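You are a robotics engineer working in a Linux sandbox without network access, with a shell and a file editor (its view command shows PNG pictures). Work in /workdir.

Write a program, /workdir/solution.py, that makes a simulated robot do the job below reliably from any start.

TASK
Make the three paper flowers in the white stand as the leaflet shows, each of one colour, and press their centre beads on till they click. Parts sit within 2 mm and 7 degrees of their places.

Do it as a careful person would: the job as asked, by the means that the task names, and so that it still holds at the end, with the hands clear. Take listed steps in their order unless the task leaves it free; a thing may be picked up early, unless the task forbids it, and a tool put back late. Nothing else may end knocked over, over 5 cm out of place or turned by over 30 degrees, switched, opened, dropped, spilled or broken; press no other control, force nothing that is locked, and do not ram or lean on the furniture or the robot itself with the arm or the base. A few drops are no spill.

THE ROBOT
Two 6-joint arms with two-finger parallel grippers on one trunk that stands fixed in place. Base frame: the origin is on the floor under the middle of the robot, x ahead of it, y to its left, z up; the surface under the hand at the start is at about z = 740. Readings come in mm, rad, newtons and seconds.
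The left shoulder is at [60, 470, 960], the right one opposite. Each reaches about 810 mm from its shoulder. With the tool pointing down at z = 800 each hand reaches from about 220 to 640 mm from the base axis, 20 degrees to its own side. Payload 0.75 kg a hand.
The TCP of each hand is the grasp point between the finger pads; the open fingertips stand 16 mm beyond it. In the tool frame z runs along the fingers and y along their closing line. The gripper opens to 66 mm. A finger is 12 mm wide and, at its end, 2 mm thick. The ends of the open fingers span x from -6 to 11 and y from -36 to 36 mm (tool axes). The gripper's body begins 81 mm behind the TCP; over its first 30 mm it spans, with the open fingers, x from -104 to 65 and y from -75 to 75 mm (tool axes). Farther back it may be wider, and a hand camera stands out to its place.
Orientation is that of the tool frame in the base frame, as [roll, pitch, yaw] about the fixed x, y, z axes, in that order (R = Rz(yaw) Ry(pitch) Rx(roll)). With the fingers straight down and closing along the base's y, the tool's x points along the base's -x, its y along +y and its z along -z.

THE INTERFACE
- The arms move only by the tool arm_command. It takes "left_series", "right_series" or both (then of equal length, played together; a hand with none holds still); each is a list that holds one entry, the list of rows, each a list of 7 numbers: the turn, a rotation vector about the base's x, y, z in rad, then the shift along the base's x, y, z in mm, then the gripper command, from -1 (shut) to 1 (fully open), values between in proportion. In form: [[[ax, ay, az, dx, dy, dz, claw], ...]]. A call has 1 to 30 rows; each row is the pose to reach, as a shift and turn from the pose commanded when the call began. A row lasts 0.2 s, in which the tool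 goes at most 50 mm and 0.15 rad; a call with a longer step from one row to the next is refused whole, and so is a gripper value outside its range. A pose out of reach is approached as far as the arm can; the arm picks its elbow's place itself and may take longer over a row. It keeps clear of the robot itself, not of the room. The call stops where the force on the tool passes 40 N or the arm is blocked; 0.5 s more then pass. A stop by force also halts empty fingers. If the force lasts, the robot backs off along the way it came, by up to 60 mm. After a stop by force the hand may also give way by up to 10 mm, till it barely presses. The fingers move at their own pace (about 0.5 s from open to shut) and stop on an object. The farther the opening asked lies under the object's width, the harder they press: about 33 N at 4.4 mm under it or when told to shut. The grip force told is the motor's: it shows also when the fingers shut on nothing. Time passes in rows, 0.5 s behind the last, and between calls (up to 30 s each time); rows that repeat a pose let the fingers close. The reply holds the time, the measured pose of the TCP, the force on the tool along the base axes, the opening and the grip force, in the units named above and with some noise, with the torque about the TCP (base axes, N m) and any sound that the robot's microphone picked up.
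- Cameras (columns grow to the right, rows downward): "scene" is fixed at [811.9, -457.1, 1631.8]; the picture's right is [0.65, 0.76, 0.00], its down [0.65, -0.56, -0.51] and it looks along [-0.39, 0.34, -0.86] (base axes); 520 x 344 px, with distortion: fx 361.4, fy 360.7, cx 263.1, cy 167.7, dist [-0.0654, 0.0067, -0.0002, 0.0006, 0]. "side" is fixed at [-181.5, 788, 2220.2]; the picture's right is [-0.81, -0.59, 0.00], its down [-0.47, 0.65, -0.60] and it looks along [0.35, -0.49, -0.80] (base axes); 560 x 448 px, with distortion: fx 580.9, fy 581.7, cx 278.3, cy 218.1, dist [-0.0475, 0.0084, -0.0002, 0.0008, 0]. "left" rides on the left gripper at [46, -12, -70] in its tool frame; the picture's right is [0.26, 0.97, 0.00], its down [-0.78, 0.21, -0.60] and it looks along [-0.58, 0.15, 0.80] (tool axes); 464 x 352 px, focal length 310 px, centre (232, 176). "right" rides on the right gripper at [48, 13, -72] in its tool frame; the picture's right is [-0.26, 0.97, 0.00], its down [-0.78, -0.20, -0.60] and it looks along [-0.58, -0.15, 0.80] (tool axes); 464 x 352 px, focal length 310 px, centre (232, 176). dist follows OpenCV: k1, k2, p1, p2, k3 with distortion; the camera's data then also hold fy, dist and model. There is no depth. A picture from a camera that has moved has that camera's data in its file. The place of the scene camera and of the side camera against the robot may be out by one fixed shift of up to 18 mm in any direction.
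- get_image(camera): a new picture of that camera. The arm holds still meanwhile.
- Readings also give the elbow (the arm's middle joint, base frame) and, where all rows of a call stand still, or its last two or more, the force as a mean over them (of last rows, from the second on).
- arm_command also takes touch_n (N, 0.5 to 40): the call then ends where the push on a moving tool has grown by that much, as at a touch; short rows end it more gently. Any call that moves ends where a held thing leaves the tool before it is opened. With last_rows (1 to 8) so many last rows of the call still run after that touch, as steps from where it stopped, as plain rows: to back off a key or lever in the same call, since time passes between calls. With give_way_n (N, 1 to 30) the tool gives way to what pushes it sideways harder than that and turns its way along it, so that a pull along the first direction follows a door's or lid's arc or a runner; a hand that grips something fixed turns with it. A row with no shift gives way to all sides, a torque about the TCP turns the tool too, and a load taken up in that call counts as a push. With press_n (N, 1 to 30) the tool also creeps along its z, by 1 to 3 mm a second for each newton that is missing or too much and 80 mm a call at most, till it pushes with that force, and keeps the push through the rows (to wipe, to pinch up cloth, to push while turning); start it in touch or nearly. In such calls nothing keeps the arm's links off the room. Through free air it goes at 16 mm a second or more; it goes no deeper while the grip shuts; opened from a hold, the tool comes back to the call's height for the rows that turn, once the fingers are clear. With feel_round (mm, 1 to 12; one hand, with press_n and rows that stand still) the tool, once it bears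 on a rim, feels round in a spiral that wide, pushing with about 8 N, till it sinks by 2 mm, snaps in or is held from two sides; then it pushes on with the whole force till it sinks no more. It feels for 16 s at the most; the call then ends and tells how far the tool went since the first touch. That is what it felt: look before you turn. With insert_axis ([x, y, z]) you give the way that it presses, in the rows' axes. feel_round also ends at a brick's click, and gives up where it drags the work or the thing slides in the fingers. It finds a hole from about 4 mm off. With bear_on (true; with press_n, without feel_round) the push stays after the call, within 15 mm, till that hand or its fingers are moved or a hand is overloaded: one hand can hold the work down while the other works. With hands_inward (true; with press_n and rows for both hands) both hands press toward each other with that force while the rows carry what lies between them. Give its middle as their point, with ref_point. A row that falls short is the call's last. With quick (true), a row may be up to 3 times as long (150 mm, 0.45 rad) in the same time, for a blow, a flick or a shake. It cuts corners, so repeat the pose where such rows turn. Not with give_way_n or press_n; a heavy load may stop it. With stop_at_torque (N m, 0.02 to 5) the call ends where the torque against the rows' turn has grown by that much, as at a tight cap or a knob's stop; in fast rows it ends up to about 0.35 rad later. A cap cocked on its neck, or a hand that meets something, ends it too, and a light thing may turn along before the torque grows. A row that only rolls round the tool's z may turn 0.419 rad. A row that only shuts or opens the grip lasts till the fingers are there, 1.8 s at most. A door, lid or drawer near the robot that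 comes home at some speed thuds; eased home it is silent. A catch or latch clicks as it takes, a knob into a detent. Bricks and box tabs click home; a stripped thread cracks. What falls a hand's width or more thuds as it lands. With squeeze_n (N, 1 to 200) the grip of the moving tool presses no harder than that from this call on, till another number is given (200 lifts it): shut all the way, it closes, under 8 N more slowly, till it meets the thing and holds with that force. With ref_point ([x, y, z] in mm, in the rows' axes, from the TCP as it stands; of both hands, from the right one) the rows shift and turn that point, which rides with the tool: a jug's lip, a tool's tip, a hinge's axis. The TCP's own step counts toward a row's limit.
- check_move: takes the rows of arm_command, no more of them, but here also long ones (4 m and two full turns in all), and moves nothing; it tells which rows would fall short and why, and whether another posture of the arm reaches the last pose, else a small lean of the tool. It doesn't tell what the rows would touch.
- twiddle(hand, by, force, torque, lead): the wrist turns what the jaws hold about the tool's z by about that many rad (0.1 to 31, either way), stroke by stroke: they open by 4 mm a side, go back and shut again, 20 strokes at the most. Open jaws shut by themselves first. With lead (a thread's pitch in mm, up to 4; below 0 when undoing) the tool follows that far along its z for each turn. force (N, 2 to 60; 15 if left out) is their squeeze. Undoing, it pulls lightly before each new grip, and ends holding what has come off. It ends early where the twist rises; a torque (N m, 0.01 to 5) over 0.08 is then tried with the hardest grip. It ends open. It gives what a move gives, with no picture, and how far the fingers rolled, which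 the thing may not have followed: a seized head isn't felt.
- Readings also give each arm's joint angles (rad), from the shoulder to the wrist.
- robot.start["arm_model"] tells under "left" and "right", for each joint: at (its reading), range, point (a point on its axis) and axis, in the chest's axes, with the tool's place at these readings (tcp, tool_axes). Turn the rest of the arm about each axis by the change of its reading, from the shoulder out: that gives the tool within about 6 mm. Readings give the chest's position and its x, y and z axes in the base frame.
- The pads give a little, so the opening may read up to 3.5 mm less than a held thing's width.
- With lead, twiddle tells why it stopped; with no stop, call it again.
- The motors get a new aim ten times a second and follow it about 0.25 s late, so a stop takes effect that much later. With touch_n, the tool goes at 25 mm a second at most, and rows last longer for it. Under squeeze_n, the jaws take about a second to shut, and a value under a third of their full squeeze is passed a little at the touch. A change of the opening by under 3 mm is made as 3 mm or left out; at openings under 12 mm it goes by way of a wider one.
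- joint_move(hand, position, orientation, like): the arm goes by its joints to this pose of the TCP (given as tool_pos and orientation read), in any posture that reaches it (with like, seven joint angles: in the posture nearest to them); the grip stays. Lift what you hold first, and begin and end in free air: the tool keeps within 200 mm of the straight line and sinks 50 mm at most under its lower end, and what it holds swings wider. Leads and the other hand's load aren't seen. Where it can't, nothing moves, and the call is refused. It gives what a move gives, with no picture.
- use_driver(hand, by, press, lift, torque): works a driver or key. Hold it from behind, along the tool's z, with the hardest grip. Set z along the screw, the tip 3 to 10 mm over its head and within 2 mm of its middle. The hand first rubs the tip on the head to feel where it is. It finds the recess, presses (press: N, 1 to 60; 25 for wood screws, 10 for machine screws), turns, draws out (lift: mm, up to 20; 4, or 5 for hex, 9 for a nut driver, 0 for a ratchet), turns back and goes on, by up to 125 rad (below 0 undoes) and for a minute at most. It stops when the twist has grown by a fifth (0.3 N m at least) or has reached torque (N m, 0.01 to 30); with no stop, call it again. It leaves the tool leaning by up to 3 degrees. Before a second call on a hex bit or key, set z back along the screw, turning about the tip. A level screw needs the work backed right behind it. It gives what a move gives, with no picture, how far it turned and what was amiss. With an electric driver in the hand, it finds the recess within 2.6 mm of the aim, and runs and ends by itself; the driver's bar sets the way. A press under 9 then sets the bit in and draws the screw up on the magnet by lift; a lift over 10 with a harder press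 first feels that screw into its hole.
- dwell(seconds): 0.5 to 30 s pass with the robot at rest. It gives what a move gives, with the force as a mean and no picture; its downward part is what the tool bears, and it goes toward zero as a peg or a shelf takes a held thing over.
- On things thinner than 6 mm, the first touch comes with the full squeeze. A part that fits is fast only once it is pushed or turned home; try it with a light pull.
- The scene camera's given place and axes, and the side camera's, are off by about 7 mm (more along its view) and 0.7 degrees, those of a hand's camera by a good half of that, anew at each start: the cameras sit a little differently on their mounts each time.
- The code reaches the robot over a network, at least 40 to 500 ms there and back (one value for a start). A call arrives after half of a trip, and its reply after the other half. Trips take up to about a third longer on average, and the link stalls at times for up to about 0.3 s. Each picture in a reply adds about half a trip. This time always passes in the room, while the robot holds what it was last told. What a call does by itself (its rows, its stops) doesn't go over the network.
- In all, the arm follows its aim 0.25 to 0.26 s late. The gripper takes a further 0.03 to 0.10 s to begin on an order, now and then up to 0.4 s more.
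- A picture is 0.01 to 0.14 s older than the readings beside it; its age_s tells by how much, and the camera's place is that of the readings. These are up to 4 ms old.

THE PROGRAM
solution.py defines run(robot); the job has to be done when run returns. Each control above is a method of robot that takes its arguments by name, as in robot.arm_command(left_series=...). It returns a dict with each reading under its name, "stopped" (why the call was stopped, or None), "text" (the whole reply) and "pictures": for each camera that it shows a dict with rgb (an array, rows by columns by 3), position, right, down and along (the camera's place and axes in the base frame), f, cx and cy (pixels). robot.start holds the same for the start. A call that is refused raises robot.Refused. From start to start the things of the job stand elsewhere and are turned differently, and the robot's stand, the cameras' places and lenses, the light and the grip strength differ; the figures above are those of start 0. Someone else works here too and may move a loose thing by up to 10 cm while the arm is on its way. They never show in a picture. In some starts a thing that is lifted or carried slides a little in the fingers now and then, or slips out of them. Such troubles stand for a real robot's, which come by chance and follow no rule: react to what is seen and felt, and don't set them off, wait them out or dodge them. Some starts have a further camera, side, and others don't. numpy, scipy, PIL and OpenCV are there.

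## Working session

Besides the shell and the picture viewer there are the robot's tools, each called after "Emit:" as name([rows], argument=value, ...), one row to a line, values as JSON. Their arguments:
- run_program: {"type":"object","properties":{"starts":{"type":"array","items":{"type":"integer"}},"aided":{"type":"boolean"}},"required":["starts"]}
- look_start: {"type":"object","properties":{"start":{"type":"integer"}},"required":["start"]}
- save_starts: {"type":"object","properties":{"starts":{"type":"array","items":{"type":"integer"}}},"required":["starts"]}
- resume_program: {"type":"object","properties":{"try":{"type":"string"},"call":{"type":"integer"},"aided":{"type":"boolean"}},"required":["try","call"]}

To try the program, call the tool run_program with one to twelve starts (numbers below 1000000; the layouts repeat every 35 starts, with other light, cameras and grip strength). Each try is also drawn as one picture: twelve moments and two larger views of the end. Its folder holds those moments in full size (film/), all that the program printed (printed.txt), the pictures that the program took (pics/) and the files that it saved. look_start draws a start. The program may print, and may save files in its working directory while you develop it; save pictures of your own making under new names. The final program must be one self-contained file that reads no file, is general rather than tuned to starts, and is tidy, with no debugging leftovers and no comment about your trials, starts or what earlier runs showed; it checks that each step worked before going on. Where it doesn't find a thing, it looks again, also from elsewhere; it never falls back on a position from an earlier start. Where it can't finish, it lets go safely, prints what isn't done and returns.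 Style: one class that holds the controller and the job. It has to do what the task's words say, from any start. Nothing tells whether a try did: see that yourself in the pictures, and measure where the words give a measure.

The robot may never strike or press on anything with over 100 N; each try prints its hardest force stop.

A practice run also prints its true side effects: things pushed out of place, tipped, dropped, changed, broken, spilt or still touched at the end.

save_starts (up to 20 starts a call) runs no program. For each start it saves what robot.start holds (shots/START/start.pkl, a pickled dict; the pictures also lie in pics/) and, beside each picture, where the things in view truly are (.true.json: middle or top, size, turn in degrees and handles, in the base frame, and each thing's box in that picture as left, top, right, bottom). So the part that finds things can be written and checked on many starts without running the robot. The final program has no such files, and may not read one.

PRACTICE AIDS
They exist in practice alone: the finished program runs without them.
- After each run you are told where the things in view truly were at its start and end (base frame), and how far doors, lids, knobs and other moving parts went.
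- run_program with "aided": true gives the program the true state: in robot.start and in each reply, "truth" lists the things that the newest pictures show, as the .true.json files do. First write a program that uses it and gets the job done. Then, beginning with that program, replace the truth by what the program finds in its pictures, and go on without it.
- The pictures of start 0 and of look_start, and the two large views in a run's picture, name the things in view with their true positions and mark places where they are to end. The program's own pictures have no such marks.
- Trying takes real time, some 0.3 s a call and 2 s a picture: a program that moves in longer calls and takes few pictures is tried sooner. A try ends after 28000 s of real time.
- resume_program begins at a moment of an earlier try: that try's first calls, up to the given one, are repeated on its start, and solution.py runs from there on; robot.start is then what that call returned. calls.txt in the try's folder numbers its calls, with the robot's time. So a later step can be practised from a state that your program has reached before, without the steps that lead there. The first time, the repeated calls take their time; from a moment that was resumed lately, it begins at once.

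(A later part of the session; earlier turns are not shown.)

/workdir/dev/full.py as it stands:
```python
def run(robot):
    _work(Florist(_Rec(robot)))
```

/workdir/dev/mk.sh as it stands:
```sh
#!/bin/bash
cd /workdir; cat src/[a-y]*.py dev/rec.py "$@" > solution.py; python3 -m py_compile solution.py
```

```bash
cd /workdir; cat src/g_stock.py src/h_plan.py
```

```text
    # ------------------------------------------------------------ knowing the table

    def survey(self):
        """Looks at the whole table with both hands, learns the arms' errors and finds the things."""
        for side, arm in self.arms.items():
            if not arm.parked:
                self.park(side)
        offset, sighted = self.new_offset(), True
        for side, arm in self.arms.items():
            shots = self.look_round(side, offset)
            white = np.median([white_of(shot.image) for shot in shots], 0)
            arm.white = arm.white * white
            for shot in shots:
                shot.image /= white
            self.overview += shots
            sighted &= self.find_fingers(side, [shot for shot in self.overview if shot.side == side])
        if not (sighted and self.calibrate()):
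            raise RuntimeError("the pictures don't yet tell where the cameras are")
        self.find_furniture()
        self.stand.pose = find_bare_stand([without(shot, easel_body(self.easel)) for shot in self.overview])
        if self.stand.pose is None:
            raise RuntimeError("the stand isn't seen")
        self.stand.sure = True
        if self.stand.pose[1, 0] < 0:
            self.stand.pose = self.stand.pose @ frame(axes=rotation(2, np.pi))
        self.spot_parts(self.parts, self.overview)
        return True

    def find_furniture(self):
        """Finds the two boards with their pegs, the leaflet, and where the table is bare."""
        self.boards, self.easel, self.plain = find_boards(self.overview), find_easel(self.overview), plainness(self.overview)
        pegs = [apply(board, box_corners(*rows, [BOARD_Z + 2.5])) for board, rows in zip(self.boards, PEGS)]
        leaflet = [[8 + 130 * rise, y, TABLE_Z + 260 * rise] for rise in np.linspace(0, 1, 15) for y in np.linspace(-200, 200, 21)]
        prop = box_corners((50, 90, 130, 170), (-195, 195), (TABLE_Z + 10, TABLE_Z + 40))
        self.fixtures = np.r_[balls(apply(self.easel, np.r_[leaflet, prop]), 15), balls(np.concatenate(pegs), 3)]

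    def floor_under(self, points, margin=2.0):
        """The height of the stand's top, a board or else the table under points."""
        def over(pose, half):
            return (np.abs(apply(invert(pose), points)[..., :2]) < np.add(half, margin)).all(-1)

        on_board = np.any([over(board, BOARD_HALF) for board in self.boards], 0)
        return np.where(over(self.stand.pose, STAND_HALF), STAND_Z, np.where(on_board, BOARD_Z, TABLE_Z))

    def settled(self, kind, pose):
        """A loose part's fitted pose, set upright or on its side on the floor if it is nearly so."""
        shape, middle = SHAPES[kind], apply(pose, SHAPES[kind].centre)
        if pose[2, 2] > (0.75 if kind in ROUND else 0.985):
            axes = rotation(2, heading(pose[:, 0]))
        elif kind in ROUND and abs(pose[2, 2]) < 0.75 - 0.6 * (kind == "stem"):
            axes = side_axes(kind, heading(pose[:, 2]))
        else:
            return pose
        rest = resting(shape, middle, axes, self.floor_under(middle))
        return rest if abs(apply(rest, shape.centre)[2] - middle[2]) < 4.5 else frame(middle - axes @ shape.centre, axes)

    def lookalikes(self, part):
        return [other for other in self.resting_parts(but=part) if other.colour == part.colour]

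    def alone(self, shot, part, *bodies):
        """The picture without the known things that could be taken for a part."""
        others = [as_balls(other.kind, other.pose) for other in self.lookalikes(part)]
        corners = box_corners(*[(-1, 1)] * 3)
        return without(shot, *bodies, *((body[:, None, :3] + (body[:, None, 3:] + 2) * corners).reshape(-1, 3) for body in others))

    def spot_parts(self, parts, shots):
        """Gives a place to those of some parts that the pictures show."""
        shots = [without(shot, easel_body(self.easel)) for shot in shots]
        for kinds in (["card"], ["stem"], ["collar"], CUPS, ["bead"]):
            for colour in TINTS:
                missing = [part for part in parts if part.kind in kinds and part.colour == colour]
                if missing:
                    views = [self.alone(shot, missing[0]) for shot in shots]
                    for kind, pose in self.sightings([part.kind for part in missing], colour, views):
                        part = next(part for part in missing if part.kind == kind and part.pose is None)
                        part.pose, part.sure = pose, kind != "bead"

    def sightings(self, kinds, colour, shots):
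        """Parts of one colour, at most one for each of the kinds, as (kind, pose)."""
        if kinds == ["card"]:
            shape, fits = SHAPES["card"], []
            for floor in (CARD_Z, BOARD_Z, TABLE_Z, STAND_Z):
                face = find_card(shots, floor + 3)
                if face is not None:
                    pose, miss = fit(shape, [colour], shifted(face, -3 * UP), best_views(shots, shape, face, 5),
                                     (3, 1e-3, 1e-4, 0.03), (3, 1.5))
                    fits.append((miss + 0.02 * (floor != CARD_Z), pose))
            print('card fits', [round(float(f[0]), 3) for f in fits])  # DEBUG
            return [("card", min(fits, key=lambda attempt: attempt[0])[1])] if fits else []
        found = []
        if "stem" in kinds:
            found = [("stem", pose) for pose in find_standing_stems(shots)[:len(kinds)]]
            for _, pose in found:
                self.fixtures = np.r_[self.fixtures, balls(pose[:3, 3] + box_corners((-6, 6), (-6, 6), (6, 16)), 7)]
                self.blocks.append(block_under(pose))
            shots = [without(shot, *(apply(pose, rings((9, 0), (9, STEM))) for _, pose in found)) for shot in shots]
        top = apply(self.stand.pose, SHAPES["stand"].points)
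        over_stand = self.floor_under(np.dstack([GRID, GRID[..., :1]])) == STAND_Z
        for floor, allowed, hidden in ((BOARD_Z - 3, ~over_stand, [top, *self.blocks]), (STAND_Z, over_stand, [])):
            left = list((Counter(kinds) - Counter(kind for kind, _ in found)).elements())
            if left:
                loose = find_loose([without(shot, *hidden) for shot in shots], colour, left, floor, allowed)
                found += [(kind, self.settled(kind, pose)) for kind, pose in loose]
        return found

    def viewpoints(self, side, target, distance):
        """Tool poses from which the camera looks down on a point, the best first."""
        tilts = np.radians(np.repeat([28, 20, 36, 44, 52, 60, 5], 24))
        axes = leaning(np.tile(np.arange(24) * np.pi / 12, 7), tilts)
        eye = self.arms[side].model.mount[:3, 3]
        poses = frame(target - axes @ (eye + distance * unit(FINGERTIPS + [4, 0, 0] - eye)), axes)
        costs = self.pose_costs(side, poses, OPEN, self.obstacles(), 10, least=12) + 3 * (tilts - np.radians(28)) ** 2
        costs += 0.1 * length(self.joints_for(side, poses) - self.arms[side].joints)
        return poses[np.argsort(costs)[:np.isfinite(costs).sum()]]

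    def views_of(self, target, distance, count=2):
        """Pictures of a point from different directions, taken one by one, by the working hand if it gets there."""
        sides = sorted(SIDES, key=lambda side: length(target - SHOULDER[side]) + 120 * self.arms[side].parked)
        ways = np.zeros((0, 3))
        for side in sides:
            arm = self.arms[side]
            for pose in self.viewpoints(side, target, distance):
                way = unit(apply(pose, arm.model.mount[:3, 3]) - target)
                if len(ways) < count and (length(ways - way) > 0.35).all():
                    if not arm.held:
                        self.set_opening(side, OPEN)
                    self.travel(side, pose)
                    ways = np.r_[ways, [way]]
                    yield self.past_load(self.look(side))

    def locate(self, part):
        """Finds a loose part: from close by where it was last, else from farther off, else on the whole table."""
        shape = SHAPES[part.kind]
        if part.pose is not None:
            part.last = apply(part.pose, shape.centre)
        part.pose, part.sure = None, False
        for distance in (140, 270)[shape.size > 60:] if part.last is not None else ():
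            self.spot_parts([part], list(self.views_of(part.last, distance)))
            if part.pose is not None:
                part.sure |= distance < 200
                return
        offset = self.new_offset()
        shots = [shot for side in SIDES if not self.arms[side].held for shot in self.look_round(side, offset)]
        self.spot_parts([part], shots)
        if part.pose is None:
            part.last = None
            raise RuntimeError(f"a {part.colour} {NAMES[part.kind]} isn't seen")

    def move_stand(self, pose):
        """Notes the stand's pose, turned like the one known before, for it and for all that it holds."""
        pose = pose @ frame(axes=rotation(2, np.pi * (pose[:3, 0] @ self.stand.pose[:3, 0] < 0)))
        for part in self.parts:
            if part.placed:
                part.pose = pose @ invert(self.stand.pose) @ part.pose
        self.stand.pose, self.stand.sure = pose, True

    def locate_stand(self):
        """Finds the stand again, near where it was."""
        middle = self.stand.pose[:3, 3]
        shots = [without(shot, easel_body(self.easel)) for x in (-PITCH, PITCH)
                 for shot in self.views_of(apply(self.stand.pose, [x, 0, 0]), 330)]
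        near = length(GRID - middle[:2]) < 130
        pose = find_dressed_stand(shots, near) if self.parts[0].placed else find_bare_stand(shots, near)
        if pose is None:
            raise RuntimeError("the stand isn't seen")
        self.move_stand(pose)
        for flower in self.flowers:
            flower.lean = np.zeros(3)

    # ------------------------------------------------------------ choosing grasps

    def pose_costs(self, side, poses, opening, obstacles, headroom, slack=0.0, least=0.0, keep=None):
        """How poor tool poses are, for the arm and for the room round the hand; infinite for those that won't do.

        Slack widens the joints' ranges, and least is the gap that the hand needs. With keep, only so many poses
        along the last axis are considered: those that suit the arm best.
        """
        costs = sum(strain(self.joints_for(side, shifted(poses, up * UP)), slack) for up in (0, headroom))
        ends = apply(poses, finger_ends(opening))
        if keep:
            costs[costs > np.sort(costs, -1)[..., :keep].max(-1, keepdims=True)] = np.inf
        able = np.isfinite(costs)
        if able.any():
            gaps = np.minimum(*(self.room(side, shifted(poses[able], up * UP), opening, obstacles, load=False)
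                                for up in (0, 20))) - least
            clear = (ends[able][..., 2] - self.floor_under(ends[able])).min(-1) > 0.5 + min(least, 0)
            costs[able] += np.where(clear & (gaps > 0), 2 * np.exp(-np.abs(gaps) / 4), np.inf)
        return costs

    def take_costs(self, part, pose, slack=0.0, keep=None):
        """The costs of picking a part up from a pose, by hand, grasp and turn."""
        table, obstacles = GRASPS[part.kind], self.obstacles(but=part)
        usable = table.lying == (part.kind in ROUND and pose[2, 2] < 0.5)
        tools = pose @ table.symmetry @ table.poses[usable, None]
        costs = np.full((len(SIDES), len(usable), len(table.symmetry)), np.inf)
        for k, side in enumerate(SIDES):
            costs[k, usable] = self.pose_costs(side, tools, table.gape, obstacles, 40, slack, -10 * slack, keep)
        if table.lying[usable].any():
            costs[:, usable] += np.where(np.abs(tools[..., 2, 1]) < 0.1, 0, np.inf)
        return costs + table.costs[:, None]

    def give_costs(self, side, part, goal, grasps, leans=(0.0,), slack=0.0, keep=None):
        """Tool poses that bring a part to a goal, and their costs, by grasp and then by turn and lean.

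        A part that will right itself may be let go leaning about the fingers' closing line.
        """
        shape, table, leans = SHAPES[part.kind], GRASPS[part.kind], np.array(leans)
        leant = grasps[:, None] @ frame(axes=rotation(1, leans))
        tools = (goal @ table.symmetry[:, None] @ leant[:, None]).reshape(len(grasps), -1, 4, 4)
        carried = tools @ invert(grasps)[:, None]
        shifts = apply(goal, shape.centre) - apply(carried, shape.centre)
        shifts[..., 2] = lowest(shape, goal) - (carried[..., 2, :] @ np.c_[shape.hull, np.ones(len(shape.hull))].T).min(-1)
        tools, opening, obstacles = shifted(tools, shifts), min(table.width + 6, OPEN), self.obstacles(but=part)
        ends = apply(tools, finger_ends(opening))
        lifts = np.maximum((self.floor_under(ends) + 1 - ends[..., 2]).max(-1), 0)
        tools = shifted(tools, lifts[..., None] * UP)
        if part.kind == "bead":
            obstacles = obstacles[length(obstacles[:, :2] - goal[:2, 3]) > SHAPES["small"].radius + 3]
        costs = self.pose_costs(side, tools, opening, obstacles, 35, slack, -40 * slack, keep)
        return tools, costs + lifts / 2 + np.tile((leans / 0.25) ** 2, len(table.symmetry))

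    def goal_costs(self, part, goal, leans=(0.0,), keep=None):
        """The cost of bringing a part to a goal, by hand and grasp."""
        return np.array([self.give_costs(side, part, goal, GRASPS[part.kind].poses, leans, keep=keep)[1].min(1) for side in SIDES])

    def final_costs(self, part, flower):
        """The cost of putting a part in its place, by hand and grasp. A bead goes on only if it was taken upright."""
        costs = self.goal_costs(part, self.release_pose(part.kind, flower))
        return np.where(GRASPS[part.kind].lying & (part.kind == "bead"), np.inf, costs)

    def rests(self, part, lying):
        """Poses at which a part can be put down on the bare table, within reach of both hands or close to one.

        A stem stands only in a free hole.
        """
        shape = SHAPES[part.kind]
        if part.kind == "stem" and not lying:
            return [self.seat("stem", flower) for flower in self.flowers if "stem" not in flower.parts]
        cells = GRID[::6, ::6].reshape(-1, 2)
        obstacles = self.obstacles(but=part)
        gaps = np.minimum(on_grid(self.plain, cells), (length(cells[:, None] - obstacles[:, :2]) - obstacles[:, 3]).min(1))
        cells, gaps = cells[gaps > shape.radius + 10], gaps[gaps > shape.radius + 10]
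        reaches = np.array([length(cells - SHOULDER[side][:2]) for side in SIDES])
        cramped = 3 * np.maximum(shape.radius + 45 - gaps, 0)
        places = []
        for merit, count in ((reaches.max(0), 3 if lying else 8), *((np.abs(reach - 400), 2 if lying else 4) for reach in reaches)):
            costs = merit + cramped
            for _ in range(min(count, len(cells))):
                places.append(cells[np.argmin(costs)])
                costs = costs + 1000 * (length(cells - places[-1]) < 35)
        if lying:
            turns = [side_axes(part.kind, angle) for angle in np.arange(12) * np.pi / 6]
        else:
            turns = rotation(2, {"card": np.arange(8) * np.pi / 8, "bead": [0]}.get(part.kind, [0, SIXTH / 2]))
        poses = [resting(shape, place, axes, self.floor_under(np.r_[place, 0])) for place in places for axes in turns]
        bodies = [as_balls(part.kind, pose) for pose in poses]
        return [pose for pose, body in zip(poses, bodies) if (on_grid(self.plain, body) > body[:, 3] + 4).all()
                and (length(body[::3, None, :2] - obstacles[:, :2]) - obstacles[:, 3]).min() > 10]

    def detours(self, part, flower, lying):
        """Rests for a part, what it costs to go on from each, and what it costs to go on by them from each grasp."""
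        rests = self.rests(part, False) + (self.rests(part, True) if lying else [])
        if not rests:
            return Record(rests=[], onward=[], costs=np.full((len(SIDES), len(GRASPS[part.kind].poses)), np.inf))
        takes = np.array([self.take_costs(part, rest, keep=3).min(2) for rest in rests])
        gives = np.array([self.goal_costs(part, shifted(rest, DROP * UP), leans_at(part.kind, rest), keep=3) for rest in rests])
        costs = final = self.final_costs(part, flower)
        for _ in range(3):
            onward = (takes + np.minimum(final, costs)).min((1, 2)) + RELAY
            costs = (gives + onward[:, None, None]).min(0)
        return Record(rests=rests, onward=onward, costs=costs)

    def plan(self, part, flower):
        """The hand and grasp with which to take a part to its place, or first to a rest."""
        table, takes = GRASPS[part.kind], self.take_costs(part, part.pose)
        if takes.min() == np.inf:
            takes = self.take_costs(part, part.pose, slack=0.12)
        final = costs = self.final_costs(part, flower)
        detours = None
        for lying in (False, True)[:1 + (part.kind in ROUND and part.pose[2, 2] < 0.5)]:
            if (takes.min(2) + costs).min() > RELAY * (1 + 2 * lying):
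                detours = self.detours(part, flower, lying)
                costs = np.minimum(final, detours.costs)
        totals = takes + costs[..., None]
        if totals.min() == np.inf:
            part.sure = False
            raise RuntimeError(f"no grasp is found for a {part.colour} {NAMES[part.kind]}")
        hand, grasp, turned = np.unravel_index(np.argmin(totals), totals.shape)
        print('plan', part.kind, SIDES[hand], 'cost %.1f' % totals.min(), 'take %.1f' % takes[hand, grasp, turned], 'grasp', grasp, 'relay' if final[hand, grasp] > costs[hand, grasp] else 'direct')  # DEBUG
        return Record(side=SIDES[hand], grasp=table.symmetry[turned] @ table.poses[grasp],
                      detours=detours if final[hand, grasp] > costs[hand, grasp] else None)

    def choose(self, parts, flower):
        """Of some like parts, the one to use for a flower, minding the flowers that still need one."""
        if len(parts) == 1:
            return parts[0]
        flowers = [flower] + [other for other in self.flowers if other is not flower and parts[0].kind not in other.parts]
        takes = [self.take_costs(part, part.pose).min(2) for part in parts]
        finals = [self.final_costs(parts[0], each) for each in flowers[:len(parts)]]
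        costs = [[min((take + final).min(), 2 * RELAY + min(take.min(), 50)) for take in takes] for final in finals]
        return parts[linear_sum_assignment(costs * np.linspace(1.2, 1, len(parts))[:, None])[1][0]]

    def seat(self, kind, flower):
        """Where a part belongs."""
        if kind == "card":
            return shifted(self.stand.pose, -RECESS * UP)
        height, spin, _ = STACK[kind]
        return self.stand.pose @ frame([flower.x, 0, height - flower.depth], rotation(2, spin))

    def release_pose(self, kind, flower):
        """Where a part is let go, to drop into its place."""
        if kind == "stem":
            return shifted(self.seat(kind, flower), (flower.depth - RECESS - ENTRY) * UP)
        return shifted(self.seat(kind, flower), (RECESS + 4.0 if kind == "card" else STACK[kind][2]) * UP)

    def pin_top(self, flower):
        return apply(self.seat("stem", flower), STEM * UP) + flower.lean
```

```bash
cd /workdir; cat src/i_skills.py src/j_job.py src/z_run.py
```

```text
    # ------------------------------------------------------------ handling

    def shut(self, side, squeeze):
        self.set_opening(side, 0)
        self.send(side, [self.arms[side].aim] * 2, squeeze_n=squeeze)

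    def grips(self, side):
        """Whether the shut fingers stand as far apart as their part is wide."""
        arm = self.arms[side]
        width = GRASPS[arm.held.part.kind].width
        return max(0.8 * width - 4, 2) < arm.opening < width + 3

    def let_go(self, side, pose):
        """Opens the fingers a little and notes the pose that the part should drop into."""
        arm = self.arms[side]
        part, arm.held = arm.held.part, None
        part.pose = pose
        self.set_opening(side, min(GRASPS[part.kind].width + (5 if part.kind == "bead" else 12), OPEN))
        self.send(side, [arm.aim] * 3)

    def seen_from(self, side, poses, points):
        """Where points would lie in the hand's picture at other poses of the tool."""
        shot = self.arms[side].shot
        return project(shot, apply(shot.tool @ invert(poses), points))

    def check_place(self, part, shot):
        """Corrects a loose part's pose from a close picture, and makes sure that it lies about as expected."""
        shape, before = SHAPES[part.kind], part.pose
        if part.kind == "stem" and before[2, 2] > 0.5:
            top = find_pin(shot, apply(before, STEM * UP), 6)
            part.sure, pose = top is not None, before if top is None else frame(top - STEM * UP)
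        else:
            view = self.alone(stalk_view(shot, before) if part.kind == "stem" else shot, part)
            pose, miss = refit(part.kind, part.colour, before, [view], 4)
            part.sure, pose = miss < FAIR_MISS[part.kind], self.settled(part.kind, pose)
            print('check', part.kind, _p(before), '->', _p(pose), round(float(miss), 3))  # DEBUG
        if part.sure:
            part.pose = pose
        if not part.sure or length(apply(pose, shape.hull) - apply(before, shape.hull)).max() > 9:
            raise RuntimeError(f"the {NAMES[part.kind]} isn't where it was")

    def pick(self, part, plan):
        """Takes a part up, with a last look at it from just above."""
        side, table = plan.side, GRASPS[part.kind]
        arm, tool = self.arms[side], part.pose @ plan.grasp
        body = apply(part.pose, SHAPES[part.kind].hull)
        above = shifted(tool, max(45, body[:, 2].max() + 18 - apply(tool, FINGERTIPS)[2]) * UP)
        opening = OPEN if self.room(side, above[None], OPEN, self.obstacles())[0] > 12 else table.gape
        free = self.past_fingers(Record(**{**vars(arm.shot), "opening": opening}))
        in_view = part.kind in ("card", "stem") or sample(free, self.seen_from(side, above, body)).mean() > 0.6
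        if not in_view:
            self.check_place(part, next(self.views_of(body.mean(0), 140, 1), arm.shot))
        self.set_opening(side, opening)
        self.travel(side, above)
        if in_view:
            self.check_place(part, self.look(side))
        tool = part.pose @ plan.grasp
        self.set_opening(side, table.gape)
        self.steer(side, shifted(tool, 14 * UP), within=(1.5, 2.0), tries=2, pace=12.0)
        miss = self.steer(side, tool, tries=3, pace=6.0)
        part.sure = False
        if length(miss) > 3:
            raise RuntimeError(f"the fingers don't get round the {NAMES[part.kind]}")
        self.shut(side, table.squeeze)
        off = invert(self.tool_pose(side)) @ tool
        centred = frame(apply(off, FINGERTIPS) * [1, 0, 1], turn(turn_between(frame(), off) * [0, 1, 0])) @ frame(-FINGERTIPS)
        arm.held = Record(part=part, pose=centred @ invert(plan.grasp), detours=plan.detours, tries=0)
        print('shut', part.kind, side, arm.opening, 'miss', miss.round(1), _p(tool))  # DEBUG
        if not self.grips(side):
            self.let_go(side, part.pose)
            raise RuntimeError(f"the fingers missed the {NAMES[part.kind]}")
        self.rise(side, 45 if part.kind == "stem" else 35, pace=6.0)
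        self.fit_load(self.look(side))

    def past_load(self, shot):
        """The picture without what the hand holds."""
        held = self.arms[shot.side].held
        if not held:
            return shot
        shape = SHAPES[held.part.kind]
        return without(shot, apply(shot.tool @ held.pose, shape.hull + 1.5 * np.sign(shape.hull - shape.centre)))

    def fit_load(self, shot):
        """Finds how the part lies in the hand; returns whether the picture showed that well."""
        held = self.arms[shot.side].held
        part, pose = held.part, shot.tool @ held.pose
        if not self.grips(shot.side):
            raise RuntimeError(f"the {NAMES[part.kind]} has slipped from the fingers")
        view = self.alone(stalk_view(shot, pose) if part.kind == "stem" else shot, part)
        if shown(view, SHAPES[part.kind], pose) < 0.15:
            print('load hidden')  # DEBUG
            return False
        pose, miss = refit(part.kind, part.colour, pose, [view])
        print('load', part.kind, 'moved', (pose - shot.tool @ held.pose)[:3, 3].round(1), 'turn', np.degrees(turn_between(shot.tool @ held.pose, pose)).round(1), 'miss %.3f shown %.2f' % (miss, shown(view, SHAPES[part.kind], pose)), shot.opening)  # DEBUG
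        if miss < FAIR_MISS[part.kind] + 0.1:
            held.pose = invert(shot.tool) @ pose
        return miss < FAIR_MISS[part.kind]

    def peek(self, side, pose, points, other=None):
        """A picture of some points past the hand's load, from near a pose, with little behind the load that looks like it.

        Given another picture, it is taken from a different direction than that one.
        """
        arm = self.arms[side]
        beside = self.past_load(arm.shot).clear
        shifts = np.concatenate([ring(radius, lift, count=16) for radius in range(0, 121, 8) for lift in (0, 15, 35)])
        free = grow(np.pad(beside, 1), -9)[1:-1, 1:-1]
        shifts = shifts[sample(free, self.seen_from(side, shifted(pose, shifts), points)).all(-1)]
        poses, eye = shifted(pose, shifts), arm.model.mount[:3, 3]
        ways = unit(points.mean(0) - apply(poses, eye))
        costs = length(shifts) / 50 + 3 * length(ways[:, :2]) + 0.3 * strain(self.joints_for(side, poses), 0.1)
        for part in self.lookalikes(arm.held.part):
            pixels = self.seen_from(side, poses, as_balls(part.kind, part.pose)[:, :3])
            costs += np.minimum(0.15 * sample(grow(arm.shot.clear & ~beside, 6), pixels).sum(-1), 1.5)
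        if other:
            costs -= 9 * np.minimum(length(ways - unit(points.mean(0) - other.pose[:3, 3])), 0.45)
        obstacles = self.obstacles()
        for k in np.argsort(costs)[:np.isfinite(costs).sum()]:
            if self.room(side, poses[k:k + 1], arm.opening, obstacles)[0] > 6:
                self.travel(side, poses[k])
                return self.look(side)
        return None

    def sight(self, side, pose, finder, guess, reach):
        """Finds a hole or a pin past the hand's load, and checks the load too; None if there is no view of it."""
        shot = None
        for _ in range(3):
            shot = self.peek(side, pose, guess + ring(reach, 0), shot)
            if shot is None:
                return None
            self.fit_load(shot)
            spot = finder(self.past_load(shot), guess, reach)
            if spot is not None:
                print('sight', (spot - guess).round(1))  # DEBUG
                return spot
        self.stand.sure = False
        raise RuntimeError("the stand isn't where it was")

    def tool_for(self, side, kind, flower):
        """The tool's pose in the frame of the held part's place, chosen anew if the part has turned in the fingers."""
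        held = self.arms[side].held
        goal = self.release_pose(kind, flower)
        tools, costs = self.give_costs(side, held.part, goal, invert(held.pose)[None], slack=0.06)
        costs = costs[0] + 0.1 * length(self.joints_for(side, tools[0]) - self.arms[side].joints)
        if costs.min() == np.inf:
            held.tries = TRIES_PER_GRASP
            raise RuntimeError(f"the {NAMES[kind]} sits badly in the fingers")
        return shifted(tools[0, np.argmin(costs)], -goal[:3, 3])

    def line_up(self, side, flower, finder, guess, reach, height):
        """Finds a hole or pin from a height over it; returns it and the tool's pose with the held part's foot there."""
        kind = self.arms[side].held.part.kind
        for _ in range(2):
            planned = self.tool_for(side, kind, flower)
            guess = self.sight(side, shifted(planned, guess + height * UP), finder, guess, reach)
            if guess is None:
                raise RuntimeError(f"there is no view past the {NAMES[kind]}")
            tool = self.tool_for(side, kind, flower)
            if length(turn_between(planned, tool)) < 0.12:
                break
        return guess, shifted(tool, guess)

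    def lower(self, side, tool, heights, contact):
        """Brings the held part down in exact steps toward a pose of the tool; under a height it may be touching."""
        foot = self.arms[side].held.pose[:3, 3]
        for height in heights:
            miss = self.steer(side, shifted(tool, height * UP), foot, (0.55, 1.3), 4 if height > contact else 1)
        print('lowered', heights[-1], miss.round(1))  # DEBUG
        return miss

    def went_in(self, side, miss):
        """Whether the held part came down freely, without being pushed up or over in the fingers; and the picture."""
        held, shot = self.arms[side].held, self.look(side)
        before = held.pose
        if not self.fit_load(shot):
            held.pose = before
        change = shot.tool @ held.pose @ invert(before) @ invert(shot.tool)
        middle = apply(shot.tool @ before, SHAPES[held.part.kind].centre)
        return miss[2] + (apply(change, middle) - middle)[2] < 3 and change[2, 2] > 0.985, shot

    def put_down(self, side, flower):
        """Sets the held part down on the bare table, at the rest from which it gets on best."""
        held = self.arms[side].held
        part, best = held.part, Record(cost=np.inf)
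        for detours in ([held.detours] if held.detours else []) + [None]:
            detours = detours or self.detours(part, flower, part.kind in ROUND)
            for rest, onward in zip(detours.rests, np.minimum(detours.onward, 50)):
                tools, costs = self.give_costs(side, part, shifted(rest, DROP * UP), invert(held.pose)[None],
                                               leans_at(part.kind, rest), 0.02, 8)
                if costs.min() + onward < best.cost:
                    best = Record(cost=costs.min() + onward, rest=rest, tool=tools[0, np.argmin(costs)])
            if best.cost < np.inf:
                break
        else:
            raise RuntimeError(f"there is no room to put the {NAMES[part.kind]} down")
        print('put down', _p(best.rest), _p(best.tool), round(best.cost, 1))  # DEBUG
        for each in self.flowers:
            if np.allclose(best.rest, self.seat("stem", each)):
                return self.plant(side, each)
        self.travel(side, shifted(best.tool, 16 * UP))
        self.steer(side, shifted(best.tool, 5 * UP), within=(3.0, 1.5), tries=2)
        self.steer(side, best.tool, within=(3.0, 1.0), tries=2, pace=3.0)
        self.let_go(side, best.rest)
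        part.sure = part.kind not in ROUND
        self.rise(side, 35)

    def back_off(self):
        """After a mishap: lifts the working hand clear, and finds out whether it still holds its part."""
        for side, arm in self.arms.items():
            if arm.parked or not self.overview:
                continue
            if self.tool_pose(side)[2, 3] < 940:
                self.rise(side, 35)
            if arm.held:
                self.shut(side, GRASPS[arm.held.part.kind].squeeze)
            if arm.held and not self.grips(side):
                part, place = arm.held.part, apply(self.tool_pose(side) @ arm.held.pose, SHAPES[arm.held.part.kind].centre)
                print(f"A {NAMES[part.kind]} has left the hand.")
                self.let_go(side, None)
                part.sure, part.last = False, np.r_[place[:2], self.floor_under(place) + 8]

    # ------------------------------------------------------------ the steps

    def lay_card(self, side, _):
        """Drops the card into the stand's recess, which two of its holes tell the place of."""
        held = self.arms[side].held
        hover = shifted(self.tool_for(side, "card", None), self.stand.pose[:3, 3] + 18 * UP)
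        holes = {}
        for x in (-PITCH, PITCH, 0.0):
            hole = self.sight(side, hover, find_hole, apply(self.stand.pose, [x, 0, -RECESS]), 8) if len(holes) < 2 else None
            if hole is not None:
                holes[x] = hole
        if len(holes) < 2:
            raise RuntimeError("there is no view past the card")
        low, high = sorted(holes)
        along = holes[high] - holes[low]
        if abs(length(along) - (high - low)) > 2.5:
            self.stand.sure = False
            raise RuntimeError("the stand's holes don't agree")
        middle = (holes[low] + holes[high] - (low + high) * unit(along)) / 2
        self.move_stand(frame(middle + RECESS * UP, rotation(2, heading(along))))
        self.travel(side, shifted(self.tool_for(side, "card", None), self.stand.pose[:3, 3] + 18 * UP))
        self.fit_load(self.look(side))
        tool = shifted(self.tool_for(side, "card", None), self.release_pose("card", None)[:3, 3])
        self.lower(side, tool, (5, 0), -1)
        self.let_go(side, self.seat("card", None))
        self.rise(side, 50)
        shots = [self.look(side)]
        self.rise(side, 60, pace=15.0)
        pose, miss = fit(SHAPES["card"], ["green"], held.part.pose, shots + [self.look(side)], (4, 4, 0.05, 0.05), (4, 2, 0, 0))
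        print('card seat', _p(invert(self.seat('card', None)) @ pose), miss)  # DEBUG
        return True

    def plant(self, side, flower):
        """Stands a stem in its hole."""
        part = self.arms[side].held.part
        _, tool = self.line_up(side, flower, find_hole, apply(self.stand.pose, [flower.x, 0, -RECESS]), 5, 16)
        self.travel(side, shifted(tool, 16 * UP))
        if not self.went_in(side, self.lower(side, tool, (9, 5, 1, -3, -8, -ENTRY), RECESS))[0]:
            raise RuntimeError("the stem missed its hole")
        self.let_go(side, self.seat("stem", flower))
        self.rise(side, 65)
        flower.lean = np.zeros(3)
        nominal = self.pin_top(flower)
        for shot in chain([self.look(side)], self.views_of(nominal, 130)):
            top = find_pin(shot, nominal, 7)
            if top is not None:
                flower.lean, part.sure = top - nominal, True
                print('planted', flower.lean.round(1))  # DEBUG
                return True
        part.last, part.pose = self.stand.pose[:3, 3], None
        raise RuntimeError("the stem doesn't stand in its hole")

    def over_pin(self, side, flower):
        """Leads the held part onto the tip of a flower's pin; returns the tool's pose with the part's foot at the tip."""
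        held, nominal = self.arms[side].held, self.pin_top(flower) - flower.lean
        height = max(self.pin_top(each)[2] for each in self.flowers) - nominal[2] + 10
        top, tool = self.line_up(side, flower, find_pin, self.pin_top(flower), 8, height)
        flower.lean = top - nominal
        self.travel(side, shifted(tool, 13 * UP))
        entered, shot = self.went_in(side, self.lower(side, tool, (7, 4, 2, 0, -2, -4.5), 0))
        if not entered or (held.part.kind != "bead" and self.pin_offset(shot, flower) > 1.8):
            raise RuntimeError(f"the {NAMES[held.part.kind]} missed the pin")
        return tool

    def pin_offset(self, shot, flower):
        """How far the pin's top is seen from the held part's axis; NaN if it isn't seen."""
        pose, top = shot.tool @ self.arms[shot.side].held.pose, self.pin_top(flower)
        due = apply(pose, apply(invert(pose), top) * UP)
        seen = find_pin(shot, due, 3.5)
        print('pin offset', None if seen is None else (seen - due).round(1))  # DEBUG
        return np.nan if seen is None else length(seen - due)

    def upright_shift(self, flower):
        """The shift that brings a leaning pin back near its place."""
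        return -flower.lean * max(1 - 1.5 / max(length(flower.lean), 1e-6), 0)

    def thread(self, side, flower):
        """Threads a collar or a cup onto a flower's pin."""
        kind = self.arms[side].held.part.kind
        tool, shift = self.over_pin(side, flower), self.upright_shift(flower)
        depth = self.pin_top(flower)[2] - self.release_pose(kind, flower)[2, 3]
        flower.lean = flower.lean + shift
        entered, shot = self.went_in(side, self.lower(side, shifted(tool, shift), np.linspace(-4.5, -depth, int(depth / 7) + 2)[1:], 0))
        if not entered and not self.pin_offset(shot, flower) < 1.8:
            raise RuntimeError(f"the {NAMES[kind]} doesn't slide down the pin")
        self.pin_offset(shot, flower)  # DEBUG
        self.let_go(side, shifted(self.seat(kind, flower), 0.9 * flower.lean))
        self.rise(side, depth + 20)
        self.look(side)  # DEBUG
        return True

    def press(self, side, start, force):
        """Bears straight down with the fingertips, by commanding what the soft joints give under that force."""
        arm = self.arms[side]
        lever = jacobian(side, arm.joints)
        lever = lever[:3] + np.cross(lever[3:].T, self.tool_pose(side)[:3, :3] @ arm.held.pose[:3, 3]).T
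        aim = forward(side, inverse(side, start) - force * lever[2] / 1000 / STIFFNESS)
        self.send(side, [aim] * 2)

    def cap(self, side, flower):
        """Puts a bead on a flower's pin and presses it till it clicks."""
        arm = self.arms[side]
        tool, shift = self.over_pin(side, flower), self.upright_shift(flower)
        seat = self.seat("bead", flower)
        self.lower(side, shifted(tool, shift), [seat[2, 3] - self.pin_top(flower)[2]], 0)
        self.shut(side, 200)
        start, clicked = arm.aim, False
        for force in range(3, 40, 3):
            self.press(side, start, force)
            clicked = "click" in self.reply["text"]
            print('press', force, clicked, ((self.tool_pose(side) @ arm.held.pose)[:3, 3] - seat[:3, 3]).round(1), self.reply[side + '_ft_force'], arm.opening)  # DEBUG
            if clicked:
                break
        self.look(side)  # DEBUG
        self.press(side, start, force / 2)
        self.press(side, start, 0)
        self.let_go(side, seat)
        self.rise(side, 35)
        self.look(side)  # DEBUG
        return True

    def advance(self, kind, flower):
        """Does the next thing toward putting one part in its place; returns True when it is there."""
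        side = next((side for side, arm in self.arms.items() if arm.held), None)
        if not self.stand.sure:
            self.locate_stand()
        if side is None:
            parts = [part for part in self.parts if part.kind == kind and not part.placed
                     and (kind not in CUPS or part.colour == flower.colour)]
            known = [part for part in parts if part.pose is not None]
            part = self.choose(known, flower) if known else parts[0]
            if part.sure:
                self.pick(part, self.plan(part, flower))
            else:
                self.locate(part)
            return False
        held = self.arms[side].held
        held.tries += 1
        if held.detours or held.tries > TRIES_PER_GRASP:
            self.put_down(side, flower)
            return False
        {"card": self.lay_card, "stem": self.plant, "bead": self.cap}.get(kind, self.thread)(side, flower)
        held.part.placed = True
        if flower:
            flower.parts[kind] = held.part
        return True

    def persist(self, action, *arguments, mishaps):
        """Repeats an action till it reports success, getting over so many mishaps."""
        for _ in range(4 * mishaps + 8):
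            try:
                if self.troubled:
                    self.back_off()
                    self.troubled = False
                if action(*arguments):
                    return True
            except (RuntimeError, self.robot.Refused) as trouble:
                print(f"Trouble: {trouble}.")
                self.troubled, mishaps = True, mishaps - 1
                if mishaps < 0:
                    break
        return False

    def withdraw(self):
        """Puts down what a hand still holds and takes both hands away."""
        for side, arm in self.arms.items():
            if arm.held:
                self.put_down(side, self.flowers[-1])
            if not arm.parked:
                self.park(side)
        return True

    def work(self):
        steps = [("card", None)] + [(kind, flower) for kind in STACK for flower in self.flowers]
        if self.stand.sure or self.persist(self.survey, mishaps=2):
            steps = steps[sum(part.placed for part in self.parts):]  # DEBUG
            while steps and self.persist(self.advance, *steps[0], mishaps=8):
                steps.pop(0)
        self.persist(self.withdraw, mishaps=3)
        for kind, flower in steps:
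            print(f"Not done: the {NAMES[kind]}" + (f" of the {flower.colour} flower." if flower else "."))
        if not steps:
            print("The three flowers are made.")


def run(robot):
    Florist(robot).work()
```

```bash
cd /workdir; dev/mk.sh dev/full.py && wc -l solution.py
```

```text
2117 solution.py
```

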